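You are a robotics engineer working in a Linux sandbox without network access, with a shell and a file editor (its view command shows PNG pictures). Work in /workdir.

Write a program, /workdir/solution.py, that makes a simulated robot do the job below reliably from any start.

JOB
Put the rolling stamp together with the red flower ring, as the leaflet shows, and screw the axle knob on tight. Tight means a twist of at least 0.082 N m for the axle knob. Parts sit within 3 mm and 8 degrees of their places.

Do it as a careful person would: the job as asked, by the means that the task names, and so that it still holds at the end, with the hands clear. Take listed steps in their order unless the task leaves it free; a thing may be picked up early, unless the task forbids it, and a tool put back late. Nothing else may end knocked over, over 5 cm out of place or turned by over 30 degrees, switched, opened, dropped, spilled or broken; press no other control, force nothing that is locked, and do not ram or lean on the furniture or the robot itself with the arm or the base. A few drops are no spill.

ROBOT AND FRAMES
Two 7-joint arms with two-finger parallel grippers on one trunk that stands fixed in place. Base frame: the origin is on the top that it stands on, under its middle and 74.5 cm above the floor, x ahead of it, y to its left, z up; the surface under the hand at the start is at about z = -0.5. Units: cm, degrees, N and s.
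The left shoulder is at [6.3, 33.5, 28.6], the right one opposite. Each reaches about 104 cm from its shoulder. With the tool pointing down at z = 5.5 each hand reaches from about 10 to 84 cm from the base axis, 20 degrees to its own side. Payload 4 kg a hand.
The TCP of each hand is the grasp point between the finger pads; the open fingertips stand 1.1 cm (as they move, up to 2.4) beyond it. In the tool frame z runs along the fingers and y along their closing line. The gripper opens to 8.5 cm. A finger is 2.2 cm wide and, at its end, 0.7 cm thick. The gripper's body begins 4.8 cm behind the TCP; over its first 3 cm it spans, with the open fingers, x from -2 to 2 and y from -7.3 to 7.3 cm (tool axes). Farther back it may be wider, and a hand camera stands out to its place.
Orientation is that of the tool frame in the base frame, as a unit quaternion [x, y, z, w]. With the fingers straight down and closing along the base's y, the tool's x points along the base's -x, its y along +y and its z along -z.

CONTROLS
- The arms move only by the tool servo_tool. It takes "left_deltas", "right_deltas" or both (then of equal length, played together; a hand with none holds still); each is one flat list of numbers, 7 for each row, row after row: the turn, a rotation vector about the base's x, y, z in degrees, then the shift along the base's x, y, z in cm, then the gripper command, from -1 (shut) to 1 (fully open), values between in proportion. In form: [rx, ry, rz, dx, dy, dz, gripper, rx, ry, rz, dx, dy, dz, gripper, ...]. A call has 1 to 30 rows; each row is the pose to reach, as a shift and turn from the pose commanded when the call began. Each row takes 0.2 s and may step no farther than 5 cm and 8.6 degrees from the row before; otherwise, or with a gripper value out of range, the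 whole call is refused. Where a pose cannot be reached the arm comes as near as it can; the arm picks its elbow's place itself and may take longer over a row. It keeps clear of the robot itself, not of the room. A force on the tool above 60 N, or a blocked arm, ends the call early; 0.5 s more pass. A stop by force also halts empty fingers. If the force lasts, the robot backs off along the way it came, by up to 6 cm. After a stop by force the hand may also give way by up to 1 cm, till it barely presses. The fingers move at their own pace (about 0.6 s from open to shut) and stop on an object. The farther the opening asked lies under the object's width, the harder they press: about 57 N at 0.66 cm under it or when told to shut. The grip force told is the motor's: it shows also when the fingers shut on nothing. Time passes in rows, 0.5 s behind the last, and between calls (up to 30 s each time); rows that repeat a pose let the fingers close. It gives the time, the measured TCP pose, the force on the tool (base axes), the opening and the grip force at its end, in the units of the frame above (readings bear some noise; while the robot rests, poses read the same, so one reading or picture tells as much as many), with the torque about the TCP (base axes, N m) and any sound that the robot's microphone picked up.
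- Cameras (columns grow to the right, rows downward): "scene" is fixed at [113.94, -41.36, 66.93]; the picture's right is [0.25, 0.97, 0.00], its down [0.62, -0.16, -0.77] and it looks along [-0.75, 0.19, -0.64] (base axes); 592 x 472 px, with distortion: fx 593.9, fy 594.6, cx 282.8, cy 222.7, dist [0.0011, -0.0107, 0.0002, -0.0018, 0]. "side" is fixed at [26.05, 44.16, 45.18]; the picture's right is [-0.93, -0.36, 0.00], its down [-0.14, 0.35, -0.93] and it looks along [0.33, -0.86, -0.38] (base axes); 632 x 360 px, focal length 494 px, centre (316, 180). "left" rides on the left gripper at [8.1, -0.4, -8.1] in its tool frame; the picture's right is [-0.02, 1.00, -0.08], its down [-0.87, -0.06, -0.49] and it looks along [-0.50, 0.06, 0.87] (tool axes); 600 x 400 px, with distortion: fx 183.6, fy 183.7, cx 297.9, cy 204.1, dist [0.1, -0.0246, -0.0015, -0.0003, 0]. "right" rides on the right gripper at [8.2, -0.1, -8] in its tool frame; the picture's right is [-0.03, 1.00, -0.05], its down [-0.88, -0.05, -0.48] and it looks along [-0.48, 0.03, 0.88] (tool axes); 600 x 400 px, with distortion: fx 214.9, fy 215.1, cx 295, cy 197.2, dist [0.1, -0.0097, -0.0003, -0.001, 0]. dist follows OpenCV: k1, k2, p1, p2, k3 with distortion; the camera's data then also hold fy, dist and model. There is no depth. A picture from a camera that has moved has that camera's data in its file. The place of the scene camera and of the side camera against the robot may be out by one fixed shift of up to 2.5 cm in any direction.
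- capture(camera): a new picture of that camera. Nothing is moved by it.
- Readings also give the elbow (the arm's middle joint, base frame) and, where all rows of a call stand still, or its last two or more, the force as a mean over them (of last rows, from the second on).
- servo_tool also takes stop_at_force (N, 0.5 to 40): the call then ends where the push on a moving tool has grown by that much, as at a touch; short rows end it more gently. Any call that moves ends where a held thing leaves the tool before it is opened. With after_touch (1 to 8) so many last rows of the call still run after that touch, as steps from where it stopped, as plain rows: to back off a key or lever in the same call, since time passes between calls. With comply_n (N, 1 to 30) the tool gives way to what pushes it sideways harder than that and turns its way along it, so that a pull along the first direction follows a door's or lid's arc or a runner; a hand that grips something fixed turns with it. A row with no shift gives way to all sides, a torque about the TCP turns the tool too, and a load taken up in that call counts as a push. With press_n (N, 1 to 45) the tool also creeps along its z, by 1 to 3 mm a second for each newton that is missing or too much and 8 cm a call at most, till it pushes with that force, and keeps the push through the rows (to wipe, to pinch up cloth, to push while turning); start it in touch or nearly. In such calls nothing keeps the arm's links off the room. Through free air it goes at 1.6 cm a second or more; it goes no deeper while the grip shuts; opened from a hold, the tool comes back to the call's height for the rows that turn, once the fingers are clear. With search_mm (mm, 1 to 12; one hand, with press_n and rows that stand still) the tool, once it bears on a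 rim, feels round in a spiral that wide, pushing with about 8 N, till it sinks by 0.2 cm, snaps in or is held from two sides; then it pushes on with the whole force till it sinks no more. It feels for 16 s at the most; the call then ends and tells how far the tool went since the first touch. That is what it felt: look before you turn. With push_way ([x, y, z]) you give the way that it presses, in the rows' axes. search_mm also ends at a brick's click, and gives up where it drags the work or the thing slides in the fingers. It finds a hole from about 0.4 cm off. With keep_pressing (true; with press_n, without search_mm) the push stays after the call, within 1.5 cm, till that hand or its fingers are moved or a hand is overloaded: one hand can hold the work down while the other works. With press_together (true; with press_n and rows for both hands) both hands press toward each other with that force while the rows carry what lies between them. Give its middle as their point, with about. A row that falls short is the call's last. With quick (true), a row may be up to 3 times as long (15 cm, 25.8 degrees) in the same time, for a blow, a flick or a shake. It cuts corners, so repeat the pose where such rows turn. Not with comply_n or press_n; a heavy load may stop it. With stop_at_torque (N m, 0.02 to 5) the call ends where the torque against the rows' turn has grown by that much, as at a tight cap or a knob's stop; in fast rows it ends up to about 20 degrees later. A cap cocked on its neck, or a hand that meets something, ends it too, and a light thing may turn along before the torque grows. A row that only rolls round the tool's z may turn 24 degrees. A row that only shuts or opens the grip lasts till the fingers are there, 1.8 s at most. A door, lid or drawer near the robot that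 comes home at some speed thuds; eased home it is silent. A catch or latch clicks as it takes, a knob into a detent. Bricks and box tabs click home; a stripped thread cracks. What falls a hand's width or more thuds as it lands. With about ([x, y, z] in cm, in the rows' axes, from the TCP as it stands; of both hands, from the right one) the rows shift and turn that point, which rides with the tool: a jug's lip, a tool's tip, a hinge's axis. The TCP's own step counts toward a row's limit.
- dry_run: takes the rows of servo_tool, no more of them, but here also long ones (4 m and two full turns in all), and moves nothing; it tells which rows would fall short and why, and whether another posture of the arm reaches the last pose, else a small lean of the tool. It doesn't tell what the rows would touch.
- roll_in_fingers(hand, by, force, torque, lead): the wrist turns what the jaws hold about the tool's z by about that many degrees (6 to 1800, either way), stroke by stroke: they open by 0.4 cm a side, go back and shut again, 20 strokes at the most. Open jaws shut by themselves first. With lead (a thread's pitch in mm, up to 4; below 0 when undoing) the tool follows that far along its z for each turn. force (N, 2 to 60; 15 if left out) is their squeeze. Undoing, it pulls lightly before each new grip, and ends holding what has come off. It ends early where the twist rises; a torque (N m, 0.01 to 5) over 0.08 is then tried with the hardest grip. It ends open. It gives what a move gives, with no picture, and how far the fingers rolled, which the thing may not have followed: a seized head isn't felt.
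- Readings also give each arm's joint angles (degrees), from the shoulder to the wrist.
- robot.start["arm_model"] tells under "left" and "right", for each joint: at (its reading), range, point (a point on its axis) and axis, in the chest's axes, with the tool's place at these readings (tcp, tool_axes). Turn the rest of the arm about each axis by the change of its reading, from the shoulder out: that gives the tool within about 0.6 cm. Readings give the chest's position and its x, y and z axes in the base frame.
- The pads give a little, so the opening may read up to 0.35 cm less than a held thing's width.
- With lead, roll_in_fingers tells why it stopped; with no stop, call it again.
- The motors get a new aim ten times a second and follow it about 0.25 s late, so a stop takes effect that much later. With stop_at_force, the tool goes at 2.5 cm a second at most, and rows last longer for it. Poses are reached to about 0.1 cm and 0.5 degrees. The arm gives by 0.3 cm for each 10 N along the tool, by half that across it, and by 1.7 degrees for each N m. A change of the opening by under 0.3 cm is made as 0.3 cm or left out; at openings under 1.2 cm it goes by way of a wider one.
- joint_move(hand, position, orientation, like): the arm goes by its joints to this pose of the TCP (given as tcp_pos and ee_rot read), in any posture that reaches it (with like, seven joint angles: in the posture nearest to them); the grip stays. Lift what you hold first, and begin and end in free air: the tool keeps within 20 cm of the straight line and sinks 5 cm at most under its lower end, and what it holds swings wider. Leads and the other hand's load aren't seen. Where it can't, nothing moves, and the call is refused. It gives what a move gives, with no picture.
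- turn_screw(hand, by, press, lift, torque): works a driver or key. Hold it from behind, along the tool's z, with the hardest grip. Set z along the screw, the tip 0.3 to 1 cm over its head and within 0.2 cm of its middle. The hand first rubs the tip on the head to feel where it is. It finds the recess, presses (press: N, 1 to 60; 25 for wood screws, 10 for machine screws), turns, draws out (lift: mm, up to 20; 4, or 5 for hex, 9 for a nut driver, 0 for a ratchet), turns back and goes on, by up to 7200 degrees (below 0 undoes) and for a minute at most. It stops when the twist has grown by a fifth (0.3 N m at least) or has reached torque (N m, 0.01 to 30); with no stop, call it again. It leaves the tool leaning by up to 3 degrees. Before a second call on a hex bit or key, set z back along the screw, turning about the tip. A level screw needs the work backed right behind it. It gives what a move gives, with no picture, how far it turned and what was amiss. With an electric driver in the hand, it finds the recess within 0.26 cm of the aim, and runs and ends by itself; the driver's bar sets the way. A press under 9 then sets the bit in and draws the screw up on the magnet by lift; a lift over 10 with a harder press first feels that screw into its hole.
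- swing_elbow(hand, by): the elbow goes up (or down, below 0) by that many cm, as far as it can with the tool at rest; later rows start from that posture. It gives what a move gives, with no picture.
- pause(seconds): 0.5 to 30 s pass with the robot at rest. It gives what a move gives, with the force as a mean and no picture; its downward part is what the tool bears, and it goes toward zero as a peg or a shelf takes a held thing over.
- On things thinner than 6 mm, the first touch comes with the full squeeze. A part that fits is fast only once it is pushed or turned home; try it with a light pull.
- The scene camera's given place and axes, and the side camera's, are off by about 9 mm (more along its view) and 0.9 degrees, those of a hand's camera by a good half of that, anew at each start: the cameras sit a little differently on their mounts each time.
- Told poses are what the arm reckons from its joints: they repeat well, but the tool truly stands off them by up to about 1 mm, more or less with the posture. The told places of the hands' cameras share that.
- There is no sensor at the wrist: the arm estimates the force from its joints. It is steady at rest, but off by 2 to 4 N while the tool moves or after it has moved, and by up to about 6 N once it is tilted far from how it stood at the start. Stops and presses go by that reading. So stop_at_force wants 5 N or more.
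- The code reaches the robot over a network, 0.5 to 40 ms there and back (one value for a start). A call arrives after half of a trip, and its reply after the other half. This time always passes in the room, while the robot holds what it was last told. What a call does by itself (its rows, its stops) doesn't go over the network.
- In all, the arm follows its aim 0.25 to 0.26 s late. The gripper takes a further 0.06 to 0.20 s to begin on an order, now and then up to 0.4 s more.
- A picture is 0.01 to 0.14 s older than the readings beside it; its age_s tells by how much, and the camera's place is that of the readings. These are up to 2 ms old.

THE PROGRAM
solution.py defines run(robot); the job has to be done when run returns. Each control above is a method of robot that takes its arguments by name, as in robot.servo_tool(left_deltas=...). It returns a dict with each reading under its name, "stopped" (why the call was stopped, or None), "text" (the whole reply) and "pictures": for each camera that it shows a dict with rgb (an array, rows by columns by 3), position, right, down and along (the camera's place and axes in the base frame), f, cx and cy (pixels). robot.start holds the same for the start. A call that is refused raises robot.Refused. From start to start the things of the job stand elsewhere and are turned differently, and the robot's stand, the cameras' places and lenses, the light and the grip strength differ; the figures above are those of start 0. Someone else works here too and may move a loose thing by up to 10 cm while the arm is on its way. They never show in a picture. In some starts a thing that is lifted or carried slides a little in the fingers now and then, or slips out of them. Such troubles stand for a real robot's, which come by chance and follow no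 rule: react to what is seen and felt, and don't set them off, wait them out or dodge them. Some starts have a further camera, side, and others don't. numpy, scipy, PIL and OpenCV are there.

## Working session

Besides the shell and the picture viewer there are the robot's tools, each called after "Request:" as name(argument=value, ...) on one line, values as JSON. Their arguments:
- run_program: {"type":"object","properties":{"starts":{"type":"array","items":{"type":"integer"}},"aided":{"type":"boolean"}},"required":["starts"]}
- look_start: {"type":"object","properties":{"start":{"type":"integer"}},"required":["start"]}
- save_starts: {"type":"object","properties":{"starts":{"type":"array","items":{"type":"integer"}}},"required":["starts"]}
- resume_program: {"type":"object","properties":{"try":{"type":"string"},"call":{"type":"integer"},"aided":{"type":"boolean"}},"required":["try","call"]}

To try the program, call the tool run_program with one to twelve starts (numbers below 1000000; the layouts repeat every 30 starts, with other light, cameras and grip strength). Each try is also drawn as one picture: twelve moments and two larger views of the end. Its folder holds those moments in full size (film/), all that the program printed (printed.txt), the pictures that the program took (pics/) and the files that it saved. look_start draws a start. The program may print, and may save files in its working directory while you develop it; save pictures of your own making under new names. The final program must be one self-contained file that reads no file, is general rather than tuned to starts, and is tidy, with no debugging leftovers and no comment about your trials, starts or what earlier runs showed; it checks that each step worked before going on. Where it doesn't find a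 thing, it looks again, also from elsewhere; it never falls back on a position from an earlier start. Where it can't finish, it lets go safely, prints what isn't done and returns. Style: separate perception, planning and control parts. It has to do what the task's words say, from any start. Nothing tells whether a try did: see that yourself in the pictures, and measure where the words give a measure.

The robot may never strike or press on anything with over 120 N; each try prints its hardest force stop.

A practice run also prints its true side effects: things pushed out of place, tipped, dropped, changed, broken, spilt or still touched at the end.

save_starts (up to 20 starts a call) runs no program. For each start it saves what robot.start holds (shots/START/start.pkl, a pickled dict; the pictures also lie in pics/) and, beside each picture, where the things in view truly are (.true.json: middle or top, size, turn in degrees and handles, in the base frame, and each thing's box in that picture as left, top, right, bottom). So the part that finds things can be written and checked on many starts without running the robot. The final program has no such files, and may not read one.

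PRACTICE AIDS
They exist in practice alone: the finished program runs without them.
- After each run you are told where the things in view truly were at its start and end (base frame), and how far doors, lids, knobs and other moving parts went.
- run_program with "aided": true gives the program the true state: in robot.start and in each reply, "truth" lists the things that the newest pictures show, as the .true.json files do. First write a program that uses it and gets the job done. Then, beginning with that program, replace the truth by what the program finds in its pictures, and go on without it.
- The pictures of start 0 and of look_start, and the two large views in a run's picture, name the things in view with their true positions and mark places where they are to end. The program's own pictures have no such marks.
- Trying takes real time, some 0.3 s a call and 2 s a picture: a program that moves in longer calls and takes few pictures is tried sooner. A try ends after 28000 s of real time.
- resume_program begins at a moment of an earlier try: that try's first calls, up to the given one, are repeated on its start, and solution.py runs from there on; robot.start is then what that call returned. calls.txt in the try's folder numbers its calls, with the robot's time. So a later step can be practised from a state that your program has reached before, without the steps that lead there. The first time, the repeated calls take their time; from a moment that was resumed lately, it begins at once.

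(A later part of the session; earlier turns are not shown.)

View /workdir/v/a.png

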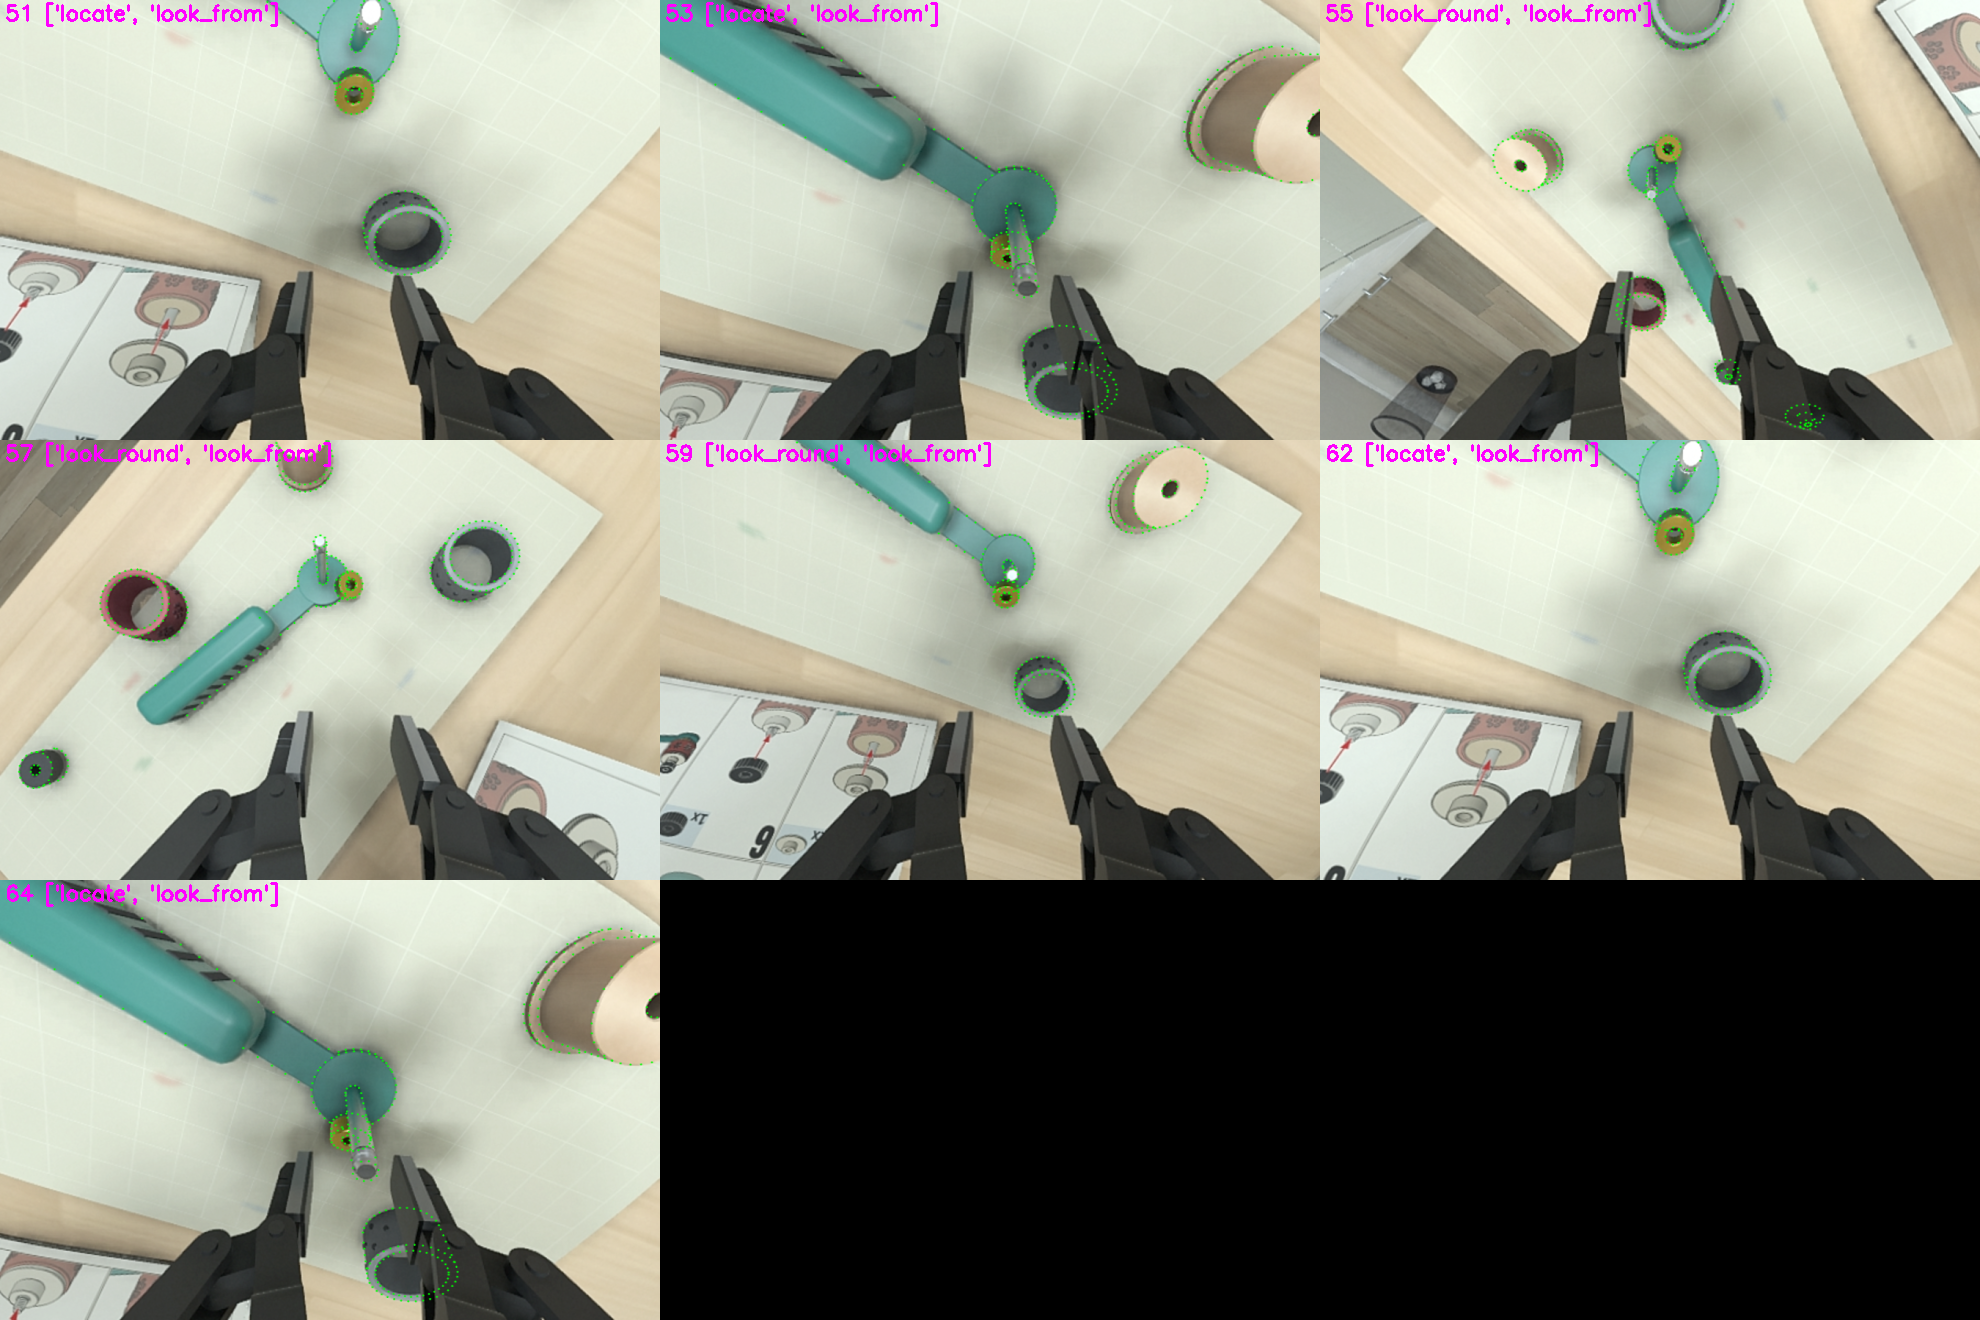

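```bash
cd /workdir && ls && wc -l src/*.py && cat src/h_job.py
```

```text
__pycache__
build.py
dbg.py
dev_both.py
dev_collect.py
dev_drop.py
dev_log.py
dev_ring.py
dev_skew.py
dev_top.py
dev_twist.py
dev_wind.py
devlib.py
e.py
ed.py
first.py
lay.py
lm
meas.pkl
meas.py
mont.py
o0.pkl
o0.txt
o1.pkl
o1.txt
p0.txt
p1.txt
pics
rep.sh
runs
shots
show.py
sol.py
solution.py
src
src_033
src_035
src_037
start0
t1.py
t10.py
t11.py
t12.py
t13.py
t14.py
t15.py
t16.py
t17.py
t18.py
t19.py
t2.py
t20.py
t21.py
t22.py
t23.py
t24.py
t25.py
t26.py
t27.py
t28.py
t29.py
t3.py
t30.py
t31.py
t32.py
t33.py
t34.py
t35.py
t36.py
t37.py
t38.py
t39.py
t4.py
t40.py
t41.py
t42.py
t43.py
t44.py
t5.py
t6.py
t7.py
t8.py
t9.py
tr.sh
truths.pkl
v
   93 src/a_head.py
  102 src/b_things.py
  311 src/c_vision.py
  301 src/d_search.py
  371 src/e_planning.py
  117 src/g_control.py
  429 src/h_job.py
 1724 total


# ======================================================================================
# Control: the job
# ======================================================================================

SURVEY = (  # where along the board to look, and the swing and tilt of the hand for it
    (22, -50, 20), (22, 50, -10), (8, 70, 0), (8, 0, 30), (-8, 0, -20), (-8, -70, 0), (-22, -40, -10), (-22, 50, 20))
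TAP_OFFSETS = [np.zeros(3)] * 2 + [*circle(0.06, 6), *circle(0.12, 10), *circle(0.19, 14), *circle(0.27, 18)]
SEAT_TOLERANCE = 0.3
SLIDE = 2.0     # how far a part may have slid down and still be in the fingers
TIGHT = 0.2     # well over the twist asked for, as the arm feels it only roughly
TRY_TURN = 30   # the twist rises and falls as the fingers slide round a tight knob: this far it peaks once


class Job:
    """The worker finds, fetches and mounts the parts; the helper holds the handle for the knob."""

    def __init__(self, robot):
        self.robot = robot
        self.worker, self.helper = Arm(robot, 'left'), Arm(robot, 'right')
        self.scene = None
        self.overviews = []
        self.leaflet_doubt = 5.0
        self.part = self.held = None    # what the worker holds, and its place in the tool's frame
        self.held_mark = None           # where its outline lay in the picture when it was taken
        self.holding_handle = False

    def attempt(self, step, *arguments, tries=8):
        for remaining in reversed(range(tries)):
            try:
                return step(*arguments)
            except Trouble as trouble:
                self.let_go()
                if not remaining:
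                    raise
                print(f'{trouble}; trying again')

    @property
    def floor(self):
        return self.scene.board.at[2]

    # ---- moving and looking ------------------------------------------------------------

    def still_things(self, *left_out):
        trunk = [(0, 0, 8, 100)] + [(*arm.limb.shoulder[:2], 4.6, 20) for arm in (self.worker, self.helper)]
        scene = self.scene
        return Obstacles(self.floor, np.array(trunk + scene.posts(*left_out)), scene.leaflet, self.leaflet_doubt)

    def obstacles(self, arm, *left_out):
        other = self.helper if arm is self.worker else self.worker
        return self.still_things(*left_out).beside(other.limb, other.pose, other.opening)

    def load(self, slide=0.0):
        """Points on what the worker holds, in the tool's frame."""
        if not self.part:
            return np.zeros((0, 3))
        points = self.held.out(self.scene.shape(self.part).rim_points())
        return np.r_[points, points + slide * UP]

    def way_to(self, arm, goal, lowest=9.5, slide=0.0):
        return route(arm.limb, arm.pose, goal, self.obstacles(arm), arm.opening, self.load(slide), lowest)

    def travel(self, arm, goal, lowest=9.5, slide=0.0):
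        arm.unwind()
        arm.lift_elbow()
        poses = self.way_to(arm, goal, lowest, slide)
        if poses is None:
            raise Trouble(f'the {arm.side} hand has no clear way')
        if not arm.follow(poses, settle=2):
            raise Trouble(f"the {arm.side} hand did not arrive ({arm.reading['stopped']})")

    def look_from(self, pose):
        """The worker's view from a pose; it checks what is held and what has been moved."""
        self.travel(self.worker, pose, self.held.at[2] + 4 if self.part else 9.5)
        view = self.worker.look()
        if self.part:
            self.check_hold(view)
            view.hide(view.tool.out(self.load()))
        self.scene.track(view)
        return view

    def look_round(self, sights, spot):
        """Views of points, each with a wish for the hand's swing and tilt."""
        worker, views = self.worker, []
        for point, *wish in sights:
            pose = plan_look(worker.limb, point, spot, wish, self.obstacles(worker), worker.opening)
            if pose and self.way_to(worker, pose):
                views.append(self.look_from(pose))
        return views

    # ---- finding the things ------------------------------------------------------------

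    def find_table(self):
        """Find the board and the leaflet roughly; the arm nearer to the board becomes the worker."""
        arms = self.worker, self.helper
        fixed, views = View(self.robot.start['pictures']['scene']), []
        for swing in (0, 20, -20):
            for arm in arms:
                arm.reset_posture(arm.limb.raised(arm.limb.rest.heading + swing, 50, 25))
                views.append(arm.look())
            board, score = find_board([fixed, *views])
            if score > 0.28:
                align(fixed, board)
                self.scene, self.overviews = Scene(board, find_leaflet(board, [fixed, *views])), views
                self.worker, self.helper = sorted(arms, key=lambda arm: arm.limb.distance(board.at))
                self.helper.limb.rest = plan_rest(self.helper.limb, self.scene)
                self.helper.go(self.helper.limb.rest)
                return
        raise Trouble('the board with the parts was not found')

    def survey(self):
        """Find all things, the board's height and how the worker's camera sits."""
        scene = self.scene
        views = self.look_round([(scene.board.out((x, 0, 0)), *wish) for x, *wish in SURVEY], (2, 0, 16))
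        if len(views) < 3:
            raise Trouble('the board cannot be looked at from enough sides')
        scene.take_stock(views, self.worker.mount)
        scene.leaflet, self.leaflet_doubt = find_leaflet(scene.board, self.overviews + views), 1.5

    def find_again(self, part):
        """Look for a part round where it was last, then over the whole board, then on top of other things."""
        scene = self.scene
        last = Frame.level((*scene.places.get(part, self.worker.pose).at[:2], self.floor))
        near = self.look_round([(last.at, -70, 0), (last.at, 0, 30), (last.at, 70, 0)], (4, 0, 16))
        if scene.refind([part], Plan(last, (18, 18), 0.15), near):
            return
        spots = scene.board.out([(x, y, 0) for x in (24, 0, -24) for y in (-9, 9)])
        wide = self.look_round([(spot, 0, 20) for spot in spots], (4, 0, 16))
        loose = [thing for thing in LOOSE_THINGS if thing not in scene.stacked]
        if not (part in scene.refind(loose, Plan(scene.board, BOARD_HALF + 20, 0.15), wide)
                or part is not HANDLE and scene.refind([part], Plan(last.shifted(3 * UP), (18, 18), 0.15), near)):
            raise Trouble(f'the {part.name} was not found')

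    # ---- taking and putting down -------------------------------------------------------

    def choose_grip(self, part):
        """The best grip on a part to which the worker has a clear way, and the opening of the jaws before it."""
        worker, place, obstacles = self.worker, self.scene.places[part], self.obstacles(self.worker)
        for grip in grips(worker.limb, part, place, self.scene, self.obstacles(worker, part)):
            stops = worker.pose, *looks_before(grip, part, place, self.floor)
            opening = opening_for(part, place, grip)
            if all(route(worker.limb, *leg, obstacles, opening) for leg in zip(stops, stops[1:])):
                return grip, opening
        self.find_again(part)
        raise Trouble(f'the {part.name} is out of reach')

    def locate(self, part):
        """Look at a part till the hand is over it and it is where it was expected; returns the grip."""
        scene, worker = self.scene, self.worker
        for _ in range(5):
            expected = scene.places[part]
            grip, worker.opening = self.choose_grip(part)
            views = [self.look_from(pose) for pose in looks_before(grip, part, expected, self.floor)]
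            if scene.places[part] is not expected:
                continue
            place = scene.measure(part, views)
            if place is None:
                self.find_again(part)
                continue
            scene.places[part] = place
            ends = (0, 0, 0), (part.along, 0, 0)
            if (norm(place.out(ends) - expected.out(ends)).max() < 0.8
                    and angle_between(place.axes[:, 2], expected.axes[:, 2]) < 7):
                heading = grip.heading + (wrap(place.yaw - expected.yaw) if part is HANDLE else 0)
                return gripping(part, place, heading, grip.tilt, scene)[0]
        raise Trouble(f'the {part.name} is not where it is seen')

    def take(self, part):
        worker, scene = self.worker, self.scene
        grip = self.locate(part)
        if not (worker.go(grip.shifted(1.5 * UP), step=1.5, settle=0)
                and worker.go(grip, step=0.4, settle=2, stop_at_force=8)):
            raise Trouble(f'the fingers met something beside the {part.name}')
        worker.close_on(part)
        self.part, self.held = part, worker.tool.inverse() @ squared_up(part, scene.places.pop(part), grip)
        if part is not HANDLE:
            self.held = self.held.shifted((0, -self.held.at[1], 0))
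            self.held_mark = self.held_outline(worker.look(), 0.3)

    def held_outline(self, view, search):
        """How many pixels the held part, as the fingers squash it, lies off its place in the picture."""
        squash = np.diag([1, min(1, (self.worker.width + 0.1) / self.part.width), 1])
        place = view.tool @ Frame(self.held.at, squash @ self.held.axes)
        return match(self.part.shape, place, view, search, least=0.3)[0]

    def check_hold(self, view):
        if not self.worker.holds:
            raise Trouble(f'the {self.part.name} is no longer in the fingers')
        if self.part is not HANDLE and norm(self.held_outline(view, 1.0) - self.held_mark) > 4.0:
            raise Trouble(f'the {self.part.name} has slid in the fingers')

    def put_down(self, poses):
        """Stand what the worker holds on the board, at the first of these poses that it has a clear way to."""
        worker, part = self.worker, self.part
        for pose in poses:
            approach = pose.shifted((SLIDE + 1) * UP), pose.at[2] - self.floor + 4, SLIDE
            if self.way_to(worker, *approach):
                break
        else:
            raise Trouble(f'there is no fit place for the {part.name}')
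        self.travel(worker, *approach)
        if not worker.go(pose, step=0.3, stop_at_force=6):
            worker.go(pose, step=0.3, stop_at_force=6)      # the force is too rough to trust one stop
        place = worker.tool @ self.held
        self.scene.places[part] = Frame.level((*place.at[:2], self.scene.ground(place.at)), place.yaw)
        self.release()

    def release(self):
        """Open and lift the worker's hand."""
        worker = self.worker
        width = max(worker.width, self.part.width if self.part else 0)
        worker.set_jaws(max(worker.opening, min(width + 1.1, WIDE_OPEN)))
        self.part = self.held = None
        worker.rise(self.floor + 12)

    def lay_down(self):
        self.put_down(plan_lay_down(self.worker.limb, self.part, self.held, self.scene, self.obstacles(self.worker)))

    def take_upright(self, part):
        """Take a part so that its axis lies along the fingers, standing it elsewhere first if need be."""
        for _ in range(3):
            self.take(part)
            if angle_between(self.held.axes[:, 2], -UP) < 3 and self.worker.pose.tilt == 0:
                return
            self.lay_down()
        raise Trouble(f'the {part.name} cannot be taken from straight above')

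    def let_go(self):
        """Empty both hands without harm, after a step went wrong."""
        worker = self.worker
        if self.part and worker.holds:
            try:
                worker.rise(min(worker.pose.at[2] + SLIDE + 1, self.floor + 14))
                return self.lay_down()
            except Trouble:
                worker.go(worker.pose.at_height(self.floor), step=0.4, stop_at_force=6)
        if self.scene:
            self.release()
        if self.holding_handle:
            self.travel(worker, worker.limb.rest)
            self.free_handle()

    # ---- the handle --------------------------------------------------------------------

    def station(self):
        """The plan for working on the handle, which is first moved if both arms can't reach it."""
        scene, limbs = self.scene, (self.worker.limb, self.helper.limb)
        for _ in range(3):
            if HANDLE not in scene.places:
                self.find_again(HANDLE)
            station = plan_station(*limbs, scene.places[HANDLE], scene, self.still_things(HANDLE))
            if station:
                return station
            self.take(HANDLE)
            self.put_down(plan_relocation(*limbs, self.worker.pose, self.held, scene, self.still_things()))
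        raise Trouble('there is no place where both hands reach the handle')

    def look_down_axle(self, station):
        """The handle's place, as exactly as the camera gives it from straight above, and that view."""
        view = self.look_from(over_axle(station.handle, station.heading))
        handle = self.scene.measure_axle(view)
        if handle is None:
            self.find_again(HANDLE)
            raise Trouble('the handle is not where it was')
        self.scene.places[HANDLE] = handle
        ends = (0, 0, 0), (HANDLE_END.along, 0, 0)
        if norm(handle.out(ends) - station.handle.out(ends)).max() > 1.5:
            raise Trouble('the handle has been moved')
        return handle, view

    def hold_handle(self, station):
        self.worker.opening = KNOB.width + 1.0
        helper, (handle, _) = self.helper, self.look_down_axle(station)
        heading = station.hold.heading + wrap(handle.yaw - station.handle.yaw)
        hold, _ = gripping(HANDLE_END, handle, heading, station.hold.tilt, self.scene)
        helper.opening, self.holding_handle = HOLD_OPENING, True
        self.travel(helper, backed_off(station.hold))
        if not helper.go(hold, step=1.0, stop_at_force=9):
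            raise Trouble('the fingers met something beside the handle')
        helper.close_on(HANDLE_END)

    def free_handle(self):
        helper = self.helper
        if helper.pose.at[2] < self.floor + 8:
            helper.set_jaws(HOLD_OPENING)
            helper.go(backed_off(helper.pose), step=1.5)
        self.travel(helper, helper.limb.rest)
        self.holding_handle = False

    # ---- assembling --------------------------------------------------------------------

    def ease_ring(self, pose):
        """Lower the squashed ring to a pose, and open the jaws step by step till it is round again."""
        worker, reach = self.worker, fingertip_reach(self.worker.width)
        worker.go(pose, step=0.4, stop_at_force=8)
        for opening in np.arange(RING.width - 0.55, worker.opening + 0.1, -0.4)[::-1]:
            worker.set_jaws(opening)
        self.held = self.held.shifted((fingertip_reach(worker.width) - reach) * UP)

    def thread_on(self, station):
        """Tap the held part on the axle (the ring on the drum) till it goes over it, and lower it to its seat."""
        worker, part = self.worker, self.part
        handle, _ = self.look_down_axle(station)

        def foot_at(height, offset=0.0):
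            return Pose.placing(self.held.at, handle.at + offset + height * UP, station.heading)

        self.look_from(foot_at(AXLE_TOP + 1.2))
        if part is KNOB:
            worker.go(foot_at(AXLE_TOP - 0.2), step=0.12, stop_at_force=6)
            return
        entry = AXLE_TOP
        if part is RING:
            entry = DRUM.seat + DRUM.shape.height
            self.ease_ring(foot_at(entry + 0.2))
        for offset in TAP_OFFSETS:
            above, below = foot_at(entry + 0.3, offset), foot_at(entry - 0.55, offset)
            worker.go(above, step=0.4, stop_at_force=9)
            if worker.go(below, step=0.12, stop_at_force=6) and worker.tool.at[2] < below.at[2] + 0.2:
                worker.go(foot_at(part.seat + 0.05, offset), step=0.3, stop_at_force=7)
                return
            if worker.tool.at[2] > above.at[2] + 0.2:
                break
        worker.go(foot_at(AXLE_TOP + 1.2), step=1.0)
        raise Trouble(f'the {part.name} does not go on')

    def sits(self, part):
        """Whether the topmost part is seen round the axle and felt at its height; it is pushed down if need be."""
        worker, station = self.worker, self.station()
        handle, view = self.look_down_axle(station)
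        if not self.scene.round_axle(part, view):
            return False
        top = self.scene.stacked[part] + part.shape.height
        worker.opening = max(2 * part.shape.tubes[-1][1] + 0.3, 1.4)
        tips = fingertip_reach(worker.opening) * UP
        on_top = Pose.placing(tips, handle.at + top * UP, station.heading)
        clear = on_top.shifted((AXLE_TOP + 2.5 - top) * UP)
        self.travel(worker, clear)
        for force in (8, 14, 8, 25, 8):
            worker.go(clear, step=1.5)
            worker.go(on_top.shifted(-0.7 * UP), step=0.3, stop_at_force=force)
            gap = worker.tool.at[2] - on_top.at[2]
            if gap < SEAT_TOLERANCE and force == 8:
                break
        worker.rise(self.floor + 12)
        return abs(gap) < SEAT_TOLERANCE

    def mount(self, part):
        """Put a part on the axle; one that has slipped from the fingers is first sought there."""
        scene = self.scene
        if part in scene.places:
            station = self.station()
            self.take_upright(part)
            self.thread_on(station)
            self.release()
        scene.stacked[part] = AXLE_TOP if part is KNOB else part.seat
        if not self.sits(part):
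            del scene.stacked[part]
            self.find_again(part)
            raise Trouble(f'the {part.name} is not on the axle')

    def knob_grip(self, heading):
        foot = self.scene.places[HANDLE].at + self.scene.stacked[KNOB] * UP
        return Pose.placing((fingertip_reach(KNOB.width) + KNOB.tips) * UP, foot, heading)

    def reach_knob(self, station):
        """Look where the knob is, and bring the open fingers round it."""
        worker = self.worker
        self.look_down_axle(station)
        grip = self.knob_grip(station.heading)
        self.travel(worker, grip.shifted(2.5 * UP))
        if not worker.go(grip, step=0.4, stop_at_force=8):
            raise Trouble('the fingers met something beside the axle knob')

    def turn_knob(self, first, last, squeeze):
        """One stroke between two headings, following the thread down; tells whether the knob held against it."""
        worker, stacked = self.worker, self.scene.stacked
        start = self.knob_grip(worker.pose.heading)
        worker.follow([start, *straight(start, self.knob_grip(first), turn_step=16)])
        worker.lift_elbow()
        worker.close_on(replace(KNOB, squeeze=squeeze))
        worker.go(self.knob_grip(last), stop_at_torque=2 * TIGHT)
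        stopped, gripped = 'torque' in (worker.reading['stopped'] or ''), worker.twist
        stacked[KNOB] = max(stacked[KNOB] - (first - worker.pose.heading) / 360 * THREAD_PITCH, KNOB.seat)
        worker.set_jaws(KNOB.width + 1.0)
        twist = gripped - worker.twist
        worker.lift_elbow()
        return stopped or twist >= TIGHT

    def screw_home(self, station):
        """Turn the knob till it holds, and holds again when it is taken anew and tried."""
        stacked = self.scene.stacked
        try_from = max(station.heading, station.stroke[1] + TRY_TURN)
        for _ in range(20):
            self.reach_knob(station)
            if stacked[KNOB] < KNOB.seat + 0.1 and self.turn_knob(try_from, try_from - TRY_TURN, 0.5):
                return
            while not self.turn_knob(*station.stroke, 0.3) and stacked[KNOB] > KNOB.seat:
                pass
            self.worker.rise(self.floor + 12)
        raise Trouble('the axle knob does not come tight')

    def tighten_knob(self):
        station = self.station()
        self.hold_handle(station)
        self.screw_home(station)
        self.worker.rise(self.floor + 12)
        self.travel(self.worker, over_axle(station.handle, station.heading))
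        self.free_handle()
        if not self.sits(KNOB):
            raise Trouble('the axle knob sticks before it is home')
        print('The stamp is put together and its axle knob is tight.')


def run(robot):
    job = Job(robot)
    steps = [('finding the board', job.find_table), ('finding the parts', job.survey),
             *((f'putting on the {part.name}', job.mount, part) for part in ASSEMBLY_ORDER),
             ('screwing the axle knob tight', job.tighten_knob)]
    try:
        while steps:
            job.attempt(*steps[0][1:])
            steps.pop(0)
    except Trouble as trouble:
        print(f'{trouble}. Not done: {", ".join(step[0] for step in steps)}.')
    if job.scene:
        with contextlib.suppress(Trouble):
            job.travel(job.worker, job.worker.limb.rest)
```

```bash
cd /workdir && cat src/d_search.py
```

```text
# ======================================================================================
# Perception: finding things on the table
# ======================================================================================

class Plan:
    """A level grid on which pictures are laid out to search them for a figure."""

    def __init__(self, frame, half, cell):
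        self.cell = cell
        x, y = np.meshgrid(*(np.arange(-h, h + cell / 2, cell) for h in half))
        self.points = frame.out(np.stack([x, y, 0 * x], -1))

    def pixels(self, view, height=0.0):
        return view.project(self.points + height * UP).astype(np.float32)

    def steps(self, view):
        """The direction of a view's colour steps along x and y, weak ones shortened."""
        pixels = self.pixels(view)
        seen = view.sees(pixels).astype(np.float32)
        tones = cv2.remap(view.tones, pixels, None, cv2.INTER_LINEAR)
        tones -= 0.6 * tones.mean(2, keepdims=True)
        gy, gx = np.gradient(blur(tones, 1.2), axis=(0, 1))
        gain = cv2.erode(seen, np.ones((5, 5))) / np.sqrt((gx * gx + gy * gy).sum(2) + 0.015 ** 2)
        return gx * gain[..., None], gy * gain[..., None], seen

    def edges(self, view, height):
        """A view's edge map as it lies on the plane at this height, and where the view sees it."""
        pixels = self.pixels(view, height)
        c, s = np.moveaxis(cv2.remap(view.edges, pixels, None, cv2.INTER_LINEAR), -1, 0)
        angle = np.arctan2(s, c) / 2
        normal = np.stack([np.cos(angle), np.sin(angle)], -1)
        gy, gx = ((change * normal).sum(-1) for change in np.gradient(pixels, axis=(0, 1)))
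        seen = view.sees(pixels).astype(np.float32)
        strength = seen * np.hypot(c, s) / (gx * gx + gy * gy + 1e-9)
        return strength * (gx * gx - gy * gy), strength * 2 * gx * gy, seen

    def gather(self, layer, offsets, weights=1.0):
        """For each grid point, the weighted sum of the layer at these offsets from it."""
        cells = np.rint(offsets[:, 1::-1] / self.cell).astype(int)
        reach = abs(cells).max()
        kernel = np.zeros((2 * reach + 1,) * 2, np.float32)
        np.add.at(kernel, tuple((cells + reach).T), weights)
        return cv2.filter2D(layer, -1, kernel, borderType=cv2.BORDER_CONSTANT)

    def pool(self, views, sums, counts=(), least=1.0):
        """The mean of a score over several views, each allowed to be a little off."""
        windows = (np.ones((2 * int(view.doubt / self.cell) + 1,) * 2) for view in views)
        total = sum(0.8 * cv2.dilate(summed, window) + 0.2 * summed for summed, window in zip(sums, windows))
        return total / (sum(counts) + least)


def find_board(views):
    """The board's top (its x axis pointing back to the robot), and a score for it.

    The board is the rectangle with one and the same colour step all round it.
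    """
    plan = Plan(Frame.level((50, 0, 0)), (65, 100), 0.5)
    layers = [plan.steps(view) for view in views]
    points, tangents = rectangle(BOARD_HALF, 0.5)
    weights = 1 + abs(tangents[:, 1])
    best = -np.inf, None
    for yaw in np.arange(90, 270, 2.0):
        axes = turn(yaw * UP)
        offsets, (nx, ny, _) = points @ axes.T, (np.cross(UP, tangents) @ axes.T).T * weights
        sums = [norm(plan.gather(gx, offsets, nx) + plan.gather(gy, offsets, ny)) for gx, gy, _ in layers]
        score = plan.pool(views, sums, [plan.gather(seen, offsets, weights) for *_, seen in layers], sum(weights))
        if score.max() > best[0]:
            best = score.max(), Frame(plan.points.reshape(-1, 3)[score.argmax()], axes)
    return best[::-1]


def align(view, board):
    """Shift a view's camera so that it shows the board at this place."""
    view.told = view.told.shifted(board.at - find_board([view])[0].at)


def on_leaflet(x, up):
    """A point of the leaflet's face, in a frame in the middle of its front foot."""
    return x, up * np.sin(np.radians(LEAFLET_LEAN)), up * np.cos(np.radians(LEAFLET_LEAN))


def leaflet_scorer(view):
    """A function that tells how well the view shows the leaflet at each of some feet, turned by some axes."""
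    spots, half = np.array([on_leaflet(*spot) for spot in LEAFLET_PRINT]), LEAFLET_HALF_WIDTH
    lines, tangents = segments(
        *[(on_leaflet(-half, up), on_leaflet(half, up)) for up in (0.3, 14.2, 27.3, LEAFLET_LENGTH)],
        *[(on_leaflet(x, 1), on_leaflet(x, 27)) for x in (-half, -10, 0, 10, half)], step=3.0)
    brightness = view.tones[..., 0] + view.tones[..., 1]
    darkness = np.clip(blur(cv2.dilate(brightness, np.ones((19, 19))), 4) - blur(brightness, 3), 0, 1.2)
    darkness -= blur(darkness, 15)
    soft = copy.copy(view)
    soft.edges = blur(view.edges, 2.0) - blur(view.edges, 10)

    def score(feet, axes):
        pixels = view.project(feet[..., None, :] + spots @ axes.T)
        found = (nearest(darkness, pixels) * view.sees(pixels)).mean(-1)
        pixels, normals = view.normals(feet[..., None, :] + lines @ axes.T, tangents @ axes.T)
        found += (soft.edge_support(pixels, normals) * view.sees(pixels)).mean(-1)
        sight = (view.camera.at - feet) @ axes - spots.mean(0)
        facing = sight @ np.cross((1, 0, 0), on_leaflet(0, 1)) / norm(sight)
        return found * np.clip(2.5 * facing - 0.25, 0, 1)

    return score


def find_leaflet(board, views):
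    """The leaflet, which stands at one of the board's long sides."""
    scorers = [leaflet_scorer(view) for view in views]
    best = -np.inf, None
    for side, swing in itertools.product((0, 180), np.arange(-28, 28.1, 2)):
        plan = Plan(board @ Frame(22 * way(side + 90) - BOARD_THICKNESS * UP), (26, 11), 0.75)
        axes = turn((board.yaw + side + swing) * UP)
        score = plan.pool(views, [scorer(plan.points, axes) for scorer in scorers])
        nearest_end = abs(board.into(plan.points)[..., 1]) - LEAFLET_HALF_WIDTH / 2 * abs(way(swing)[1])
        score[nearest_end < BOARD_HALF[1] - 2] = 0
        if score.max() > best[0]:
            best = score.max(), Frame(plan.points.reshape(-1, 3)[score.argmax()], axes)
    return best[1]


def likeness(part, tones):
    """How like the part's colour these tones are, from 0 to 1."""
    red, green, blue = np.moveaxis(tones, -1, 0)
    tints = np.stack([red - green, blue - green, (red + green + blue) / 3], -1)
    return (1 / (1 + (norm((tints - part.tint[:3]) / TINT_SPREAD) / part.tint[3]) ** 4)).astype(np.float32)


def top_face(part):
    radius, bore, _, top = part.shape.tubes[0 if part is HANDLE else -1]
    return np.vstack([circle(r) for r in np.linspace(max(bore, AXLE_RADIUS), radius, 4)[1:3]]) + top * UP


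def colour_match(part, place, view):
    return np.median(likeness(part, nearest(view.tones, view.project(place.out(top_face(part))))))


def part_map(plan, view, part):
    """For each grid point: how well the view shows the part standing there, and how much of it."""
    rims = [(r, top) for *radii, _, top in part.shape.tubes for r in radii if r > 0]
    length = 48 * sum(r for r, _ in rims)
    edges = seen = 0
    for radius, top in rims:
        straight_on, diagonal, clear = plan.edges(view, top)
        (x, y, _), offsets = circle(1.0).T, circle(radius)
        edges += (plan.gather(straight_on, offsets, x * x - y * y)
                  + plan.gather(diagonal, offsets, 2 * x * y)) * radius / length
        seen += plan.gather(clear, offsets) * radius / length
    face = top_face(part)
    colour = cv2.remap(likeness(part, view.tones), plan.pixels(view, face[0, 2]), None, cv2.INTER_LINEAR)
    return np.maximum(edges, 0) * plan.gather(colour, face) / len(face), seen


def grip_colour(handle, view):
    """How much of the handle's colour a view shows along its grip at this place, from 0 to 1."""
    along = [(x, y, 0.5 if x < 6.5 else 3.0) for x in np.arange(3, 17, 0.5) for y in (-0.5, 0.5)]
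    pixels = view.project(handle.out(along))
    return (likeness(HANDLE, nearest(view.tones, pixels)) * view.sees(pixels)).mean()


def handle_yaw(foot, views):
    """The way from the axle to the grip, roughly."""
    yaws = np.arange(0, 360, 2.0)
    score = [sum(grip_colour(Frame.level(foot, yaw), view) for view in views) for yaw in yaws]
    return yaws[sum(np.roll(score, k) for k in (-2, -1, 0, 1, 2)).argmax()]


def turned_to_fit(handle, views):
    """The handle's place, turned about its axle to where the views show its grip, if they do."""
    grip = Shape(bars=HANDLE.shape.bars[1:])
    turns = [Frame.level(handle.at, handle.yaw + by) for by in np.arange(-45, 45.1, 0.5)]
    score = [sum(support(grip, place, view, 1.0) * grip_colour(place, view) for view in views) for place in turns]
    return turns[np.argmax(score)] if max(score) > 0.15 else handle


def centred(shape, place, view):
    """The place, shifted a little on its level till the shape's outline fits the view."""
    return fit(shape, place, [view], (0.2, 0.2, 0.001, 0.001, 0.001, 0.001), search=0.15)[0]


class Scene:
    """What is known of the table and of the things on it."""

    def __init__(self, board, leaflet):
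        self.board, self.leaflet = board, leaflet
        self.places = {}        # of the handle and of the parts that lie about
        self.stacked = {}       # the parts on the axle, from the bottom up, with the heights of their feet

    def shape(self, part):
        """A part's shape; the handle's includes what has been put on it."""
        return sum((p.shape.raised(z) for p, z in self.stacked.items() if part is HANDLE), part.shape)

    def inset(self, points):
        """How far inside the board's edge these points lie."""
        return (BOARD_HALF - abs(self.board.into(points)[..., :2])).min(-1)

    def ground(self, points, margin=0.0):
        return self.board.at[2] - BOARD_THICKNESS * (self.inset(points) < -margin)

    def posts(self, *left_out):
        return [post for part, place in self.places.items() if part not in left_out
                for post in posts(self.shape(part), place)]

    def marks(self, part):
        """What to search for to find a part: for the handle, its topmost part or, if that is gone, the next."""
        stack = [replace(top, shape=top.shape.raised(z)) for top, z in self.stacked.items() if part is HANDLE]
        return [part, *stack][-2:]

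    def search(self, parts, plan, views):
        """The likeliest place of each part on the plan, with its score; no two things share a place on the ground."""
        scores = {}
        for part in parts:
            scores[part] = np.max([plan.pool(views, *zip(*(part_map(plan, view, mark) for view in views)), least=0.5)
                                   for mark in self.marks(part)], 0)
            scores[part][self.behind_leaflet(plan.points)] = 0
        found, taken, low = {}, self.posts(*parts), plan.points[..., 2] < self.board.at[2] + 2
        while scores:
            for part, (x, y, radius, _) in itertools.product(scores, taken):
                scores[part][low & (norm(plan.points[..., :2] - (x, y)) < radius + part.shape.radius - 1.0)] = 0
            part = max(scores, key=lambda part: scores[part].max())
            score = scores.pop(part)
            foot = plan.points.reshape(-1, 3)[score.argmax()]
            place = Frame.level(foot, handle_yaw(foot, views) if part is HANDLE else 0.0)
            found[part], taken = (place, score.max()), posts(part.shape, place)
        return found

    def take_stock(self, views, mount):
        """Find all things, correct the camera's mount and the board's place by them, and do both once more."""
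        for searches in ((1.8, 0.5), (0.8, 0.4)):
            found = self.search(LOOSE_THINGS, Plan(self.board, BOARD_HALF + 13, 0.15), views)
            self.places = {part: place for part, (place, _) in found.items()}
            for search in searches:
                self.places = calibrate(mount, self.places, views, search)
            rise = np.median([place.at[2] for place in self.places.values()]) - self.board.at[2]
            self.board, _ = fit(BOARD, self.board.shifted(rise * UP), views, (1.5, 1.5, 0.001, 0.001, 0.001, 1.5), 1.6)
        for view in views:
            self.track(view)

    def refind(self, parts, plan, views, least=0.0):
        """Note the places of those parts that the views bear out somewhere on the plan; returns these parts."""
        missing = set(parts)
        for part, (guess, score) in self.search(parts, plan, views).items() if views else ():
            if score > least and (place := self.settle(part, guess, views, missing)):
                self.places[part] = place
                missing.remove(part)
        return set(parts) - missing

    def behind_leaflet(self, points):
        x, y, _ = np.moveaxis(self.leaflet.into(points), -1, 0)
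        return (y > 0.5) & (abs(x) < LEAFLET_HALF_WIDTH + y)

    def may_lean(self, part, place):
        """Whether a part at this place may rest on the board's edge or on another thing."""
        return self.inset(place.at) < 2.0 or any(norm(place.at[:2] - (x, y)) < radius + part.shape.radius
                                                 for x, y, radius, _ in self.posts(part))

    def settle(self, part, place, views, missing=()):
        """A part's place as the views show it near there; None if they don't bear it out or it is another's."""
        shape, least = self.shape(part), 0.4 if part is HANDLE else 0.7
        shown = [view for view in views if match(shape, place, view, 0.0, least)[1] is not None]
        if not shown:
            return None
        if part is HANDLE:
            place, _ = fit(shape, place, shown, (1, 1, 0.3, 0.01, 0.01, 3))
            place, borne_out = fit(shape, turned_to_fit(place, shown), shown, (1, 1, 0.3, 0.01, 0.01, 3))
            return place if borne_out > 0.42 else None
        lean = 10.0 if self.may_lean(part, place) else 0.01
        place, borne_out = fit(shape, place, shown, (1, 1, 0.3, lean, lean, 0.01))
        alike = max(colour_match(part, place, view) for view in shown)
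        free = all(norm(self.places[other].at - place.at) > 1.0 for other in self.places.keys() - {part, *missing})
        return place if borne_out > 0.42 and alike > 0.15 and free else None

    def measure(self, part, views):
        """A part's exact place from close views, the first of them from over it; None if it is not there."""
        place = self.settle(part, self.places[part], views)
        if place is None or place.tilt > 5:
            return place
        ground = self.ground(place.out((part.along, 0, 0)), margin=0.6)
        level = place.at[2] if place.at[2] > ground + 0.35 else ground
        return centred(self.shape(part), Frame.level((*place.at[:2], level), place.yaw), views[0])

    def measure_axle(self, view):
        """The handle's exact place from a view down its axle; None if it is not there."""
        place = self.settle(HANDLE, self.places[HANDLE], [view])
        if place is None:
            return None
        top = KNOB.shape.raised(self.stacked[KNOB]) if KNOB in self.stacked else AXLE_FACE
        return centred(top, Frame.level((*place.at[:2], self.board.at[2]), place.yaw), view)

    def round_axle(self, part, view):
        """Whether a view down the axle shows the part's rim round it."""
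        rim = Shape(tuple((r, 0, *heights) for r, _, *heights in part.shape.tubes)).raised(self.stacked[part])
        return match(rim, self.places[HANDLE], view, 0.15, least=0.0)[1] > 0.3

    def track(self, view):
        """Notice which things have been moved, as far as this view shows them."""
        for part, place in self.places.items():
            _, borne_out = match(self.shape(part), place, view, 0.5)
            if borne_out is not None and borne_out < 0.3 and view.scale(place.at) > 6:
                self.refind([part], Plan(Frame.level(place.at), (12, 12), 0.15), [view], least=0.2)
```

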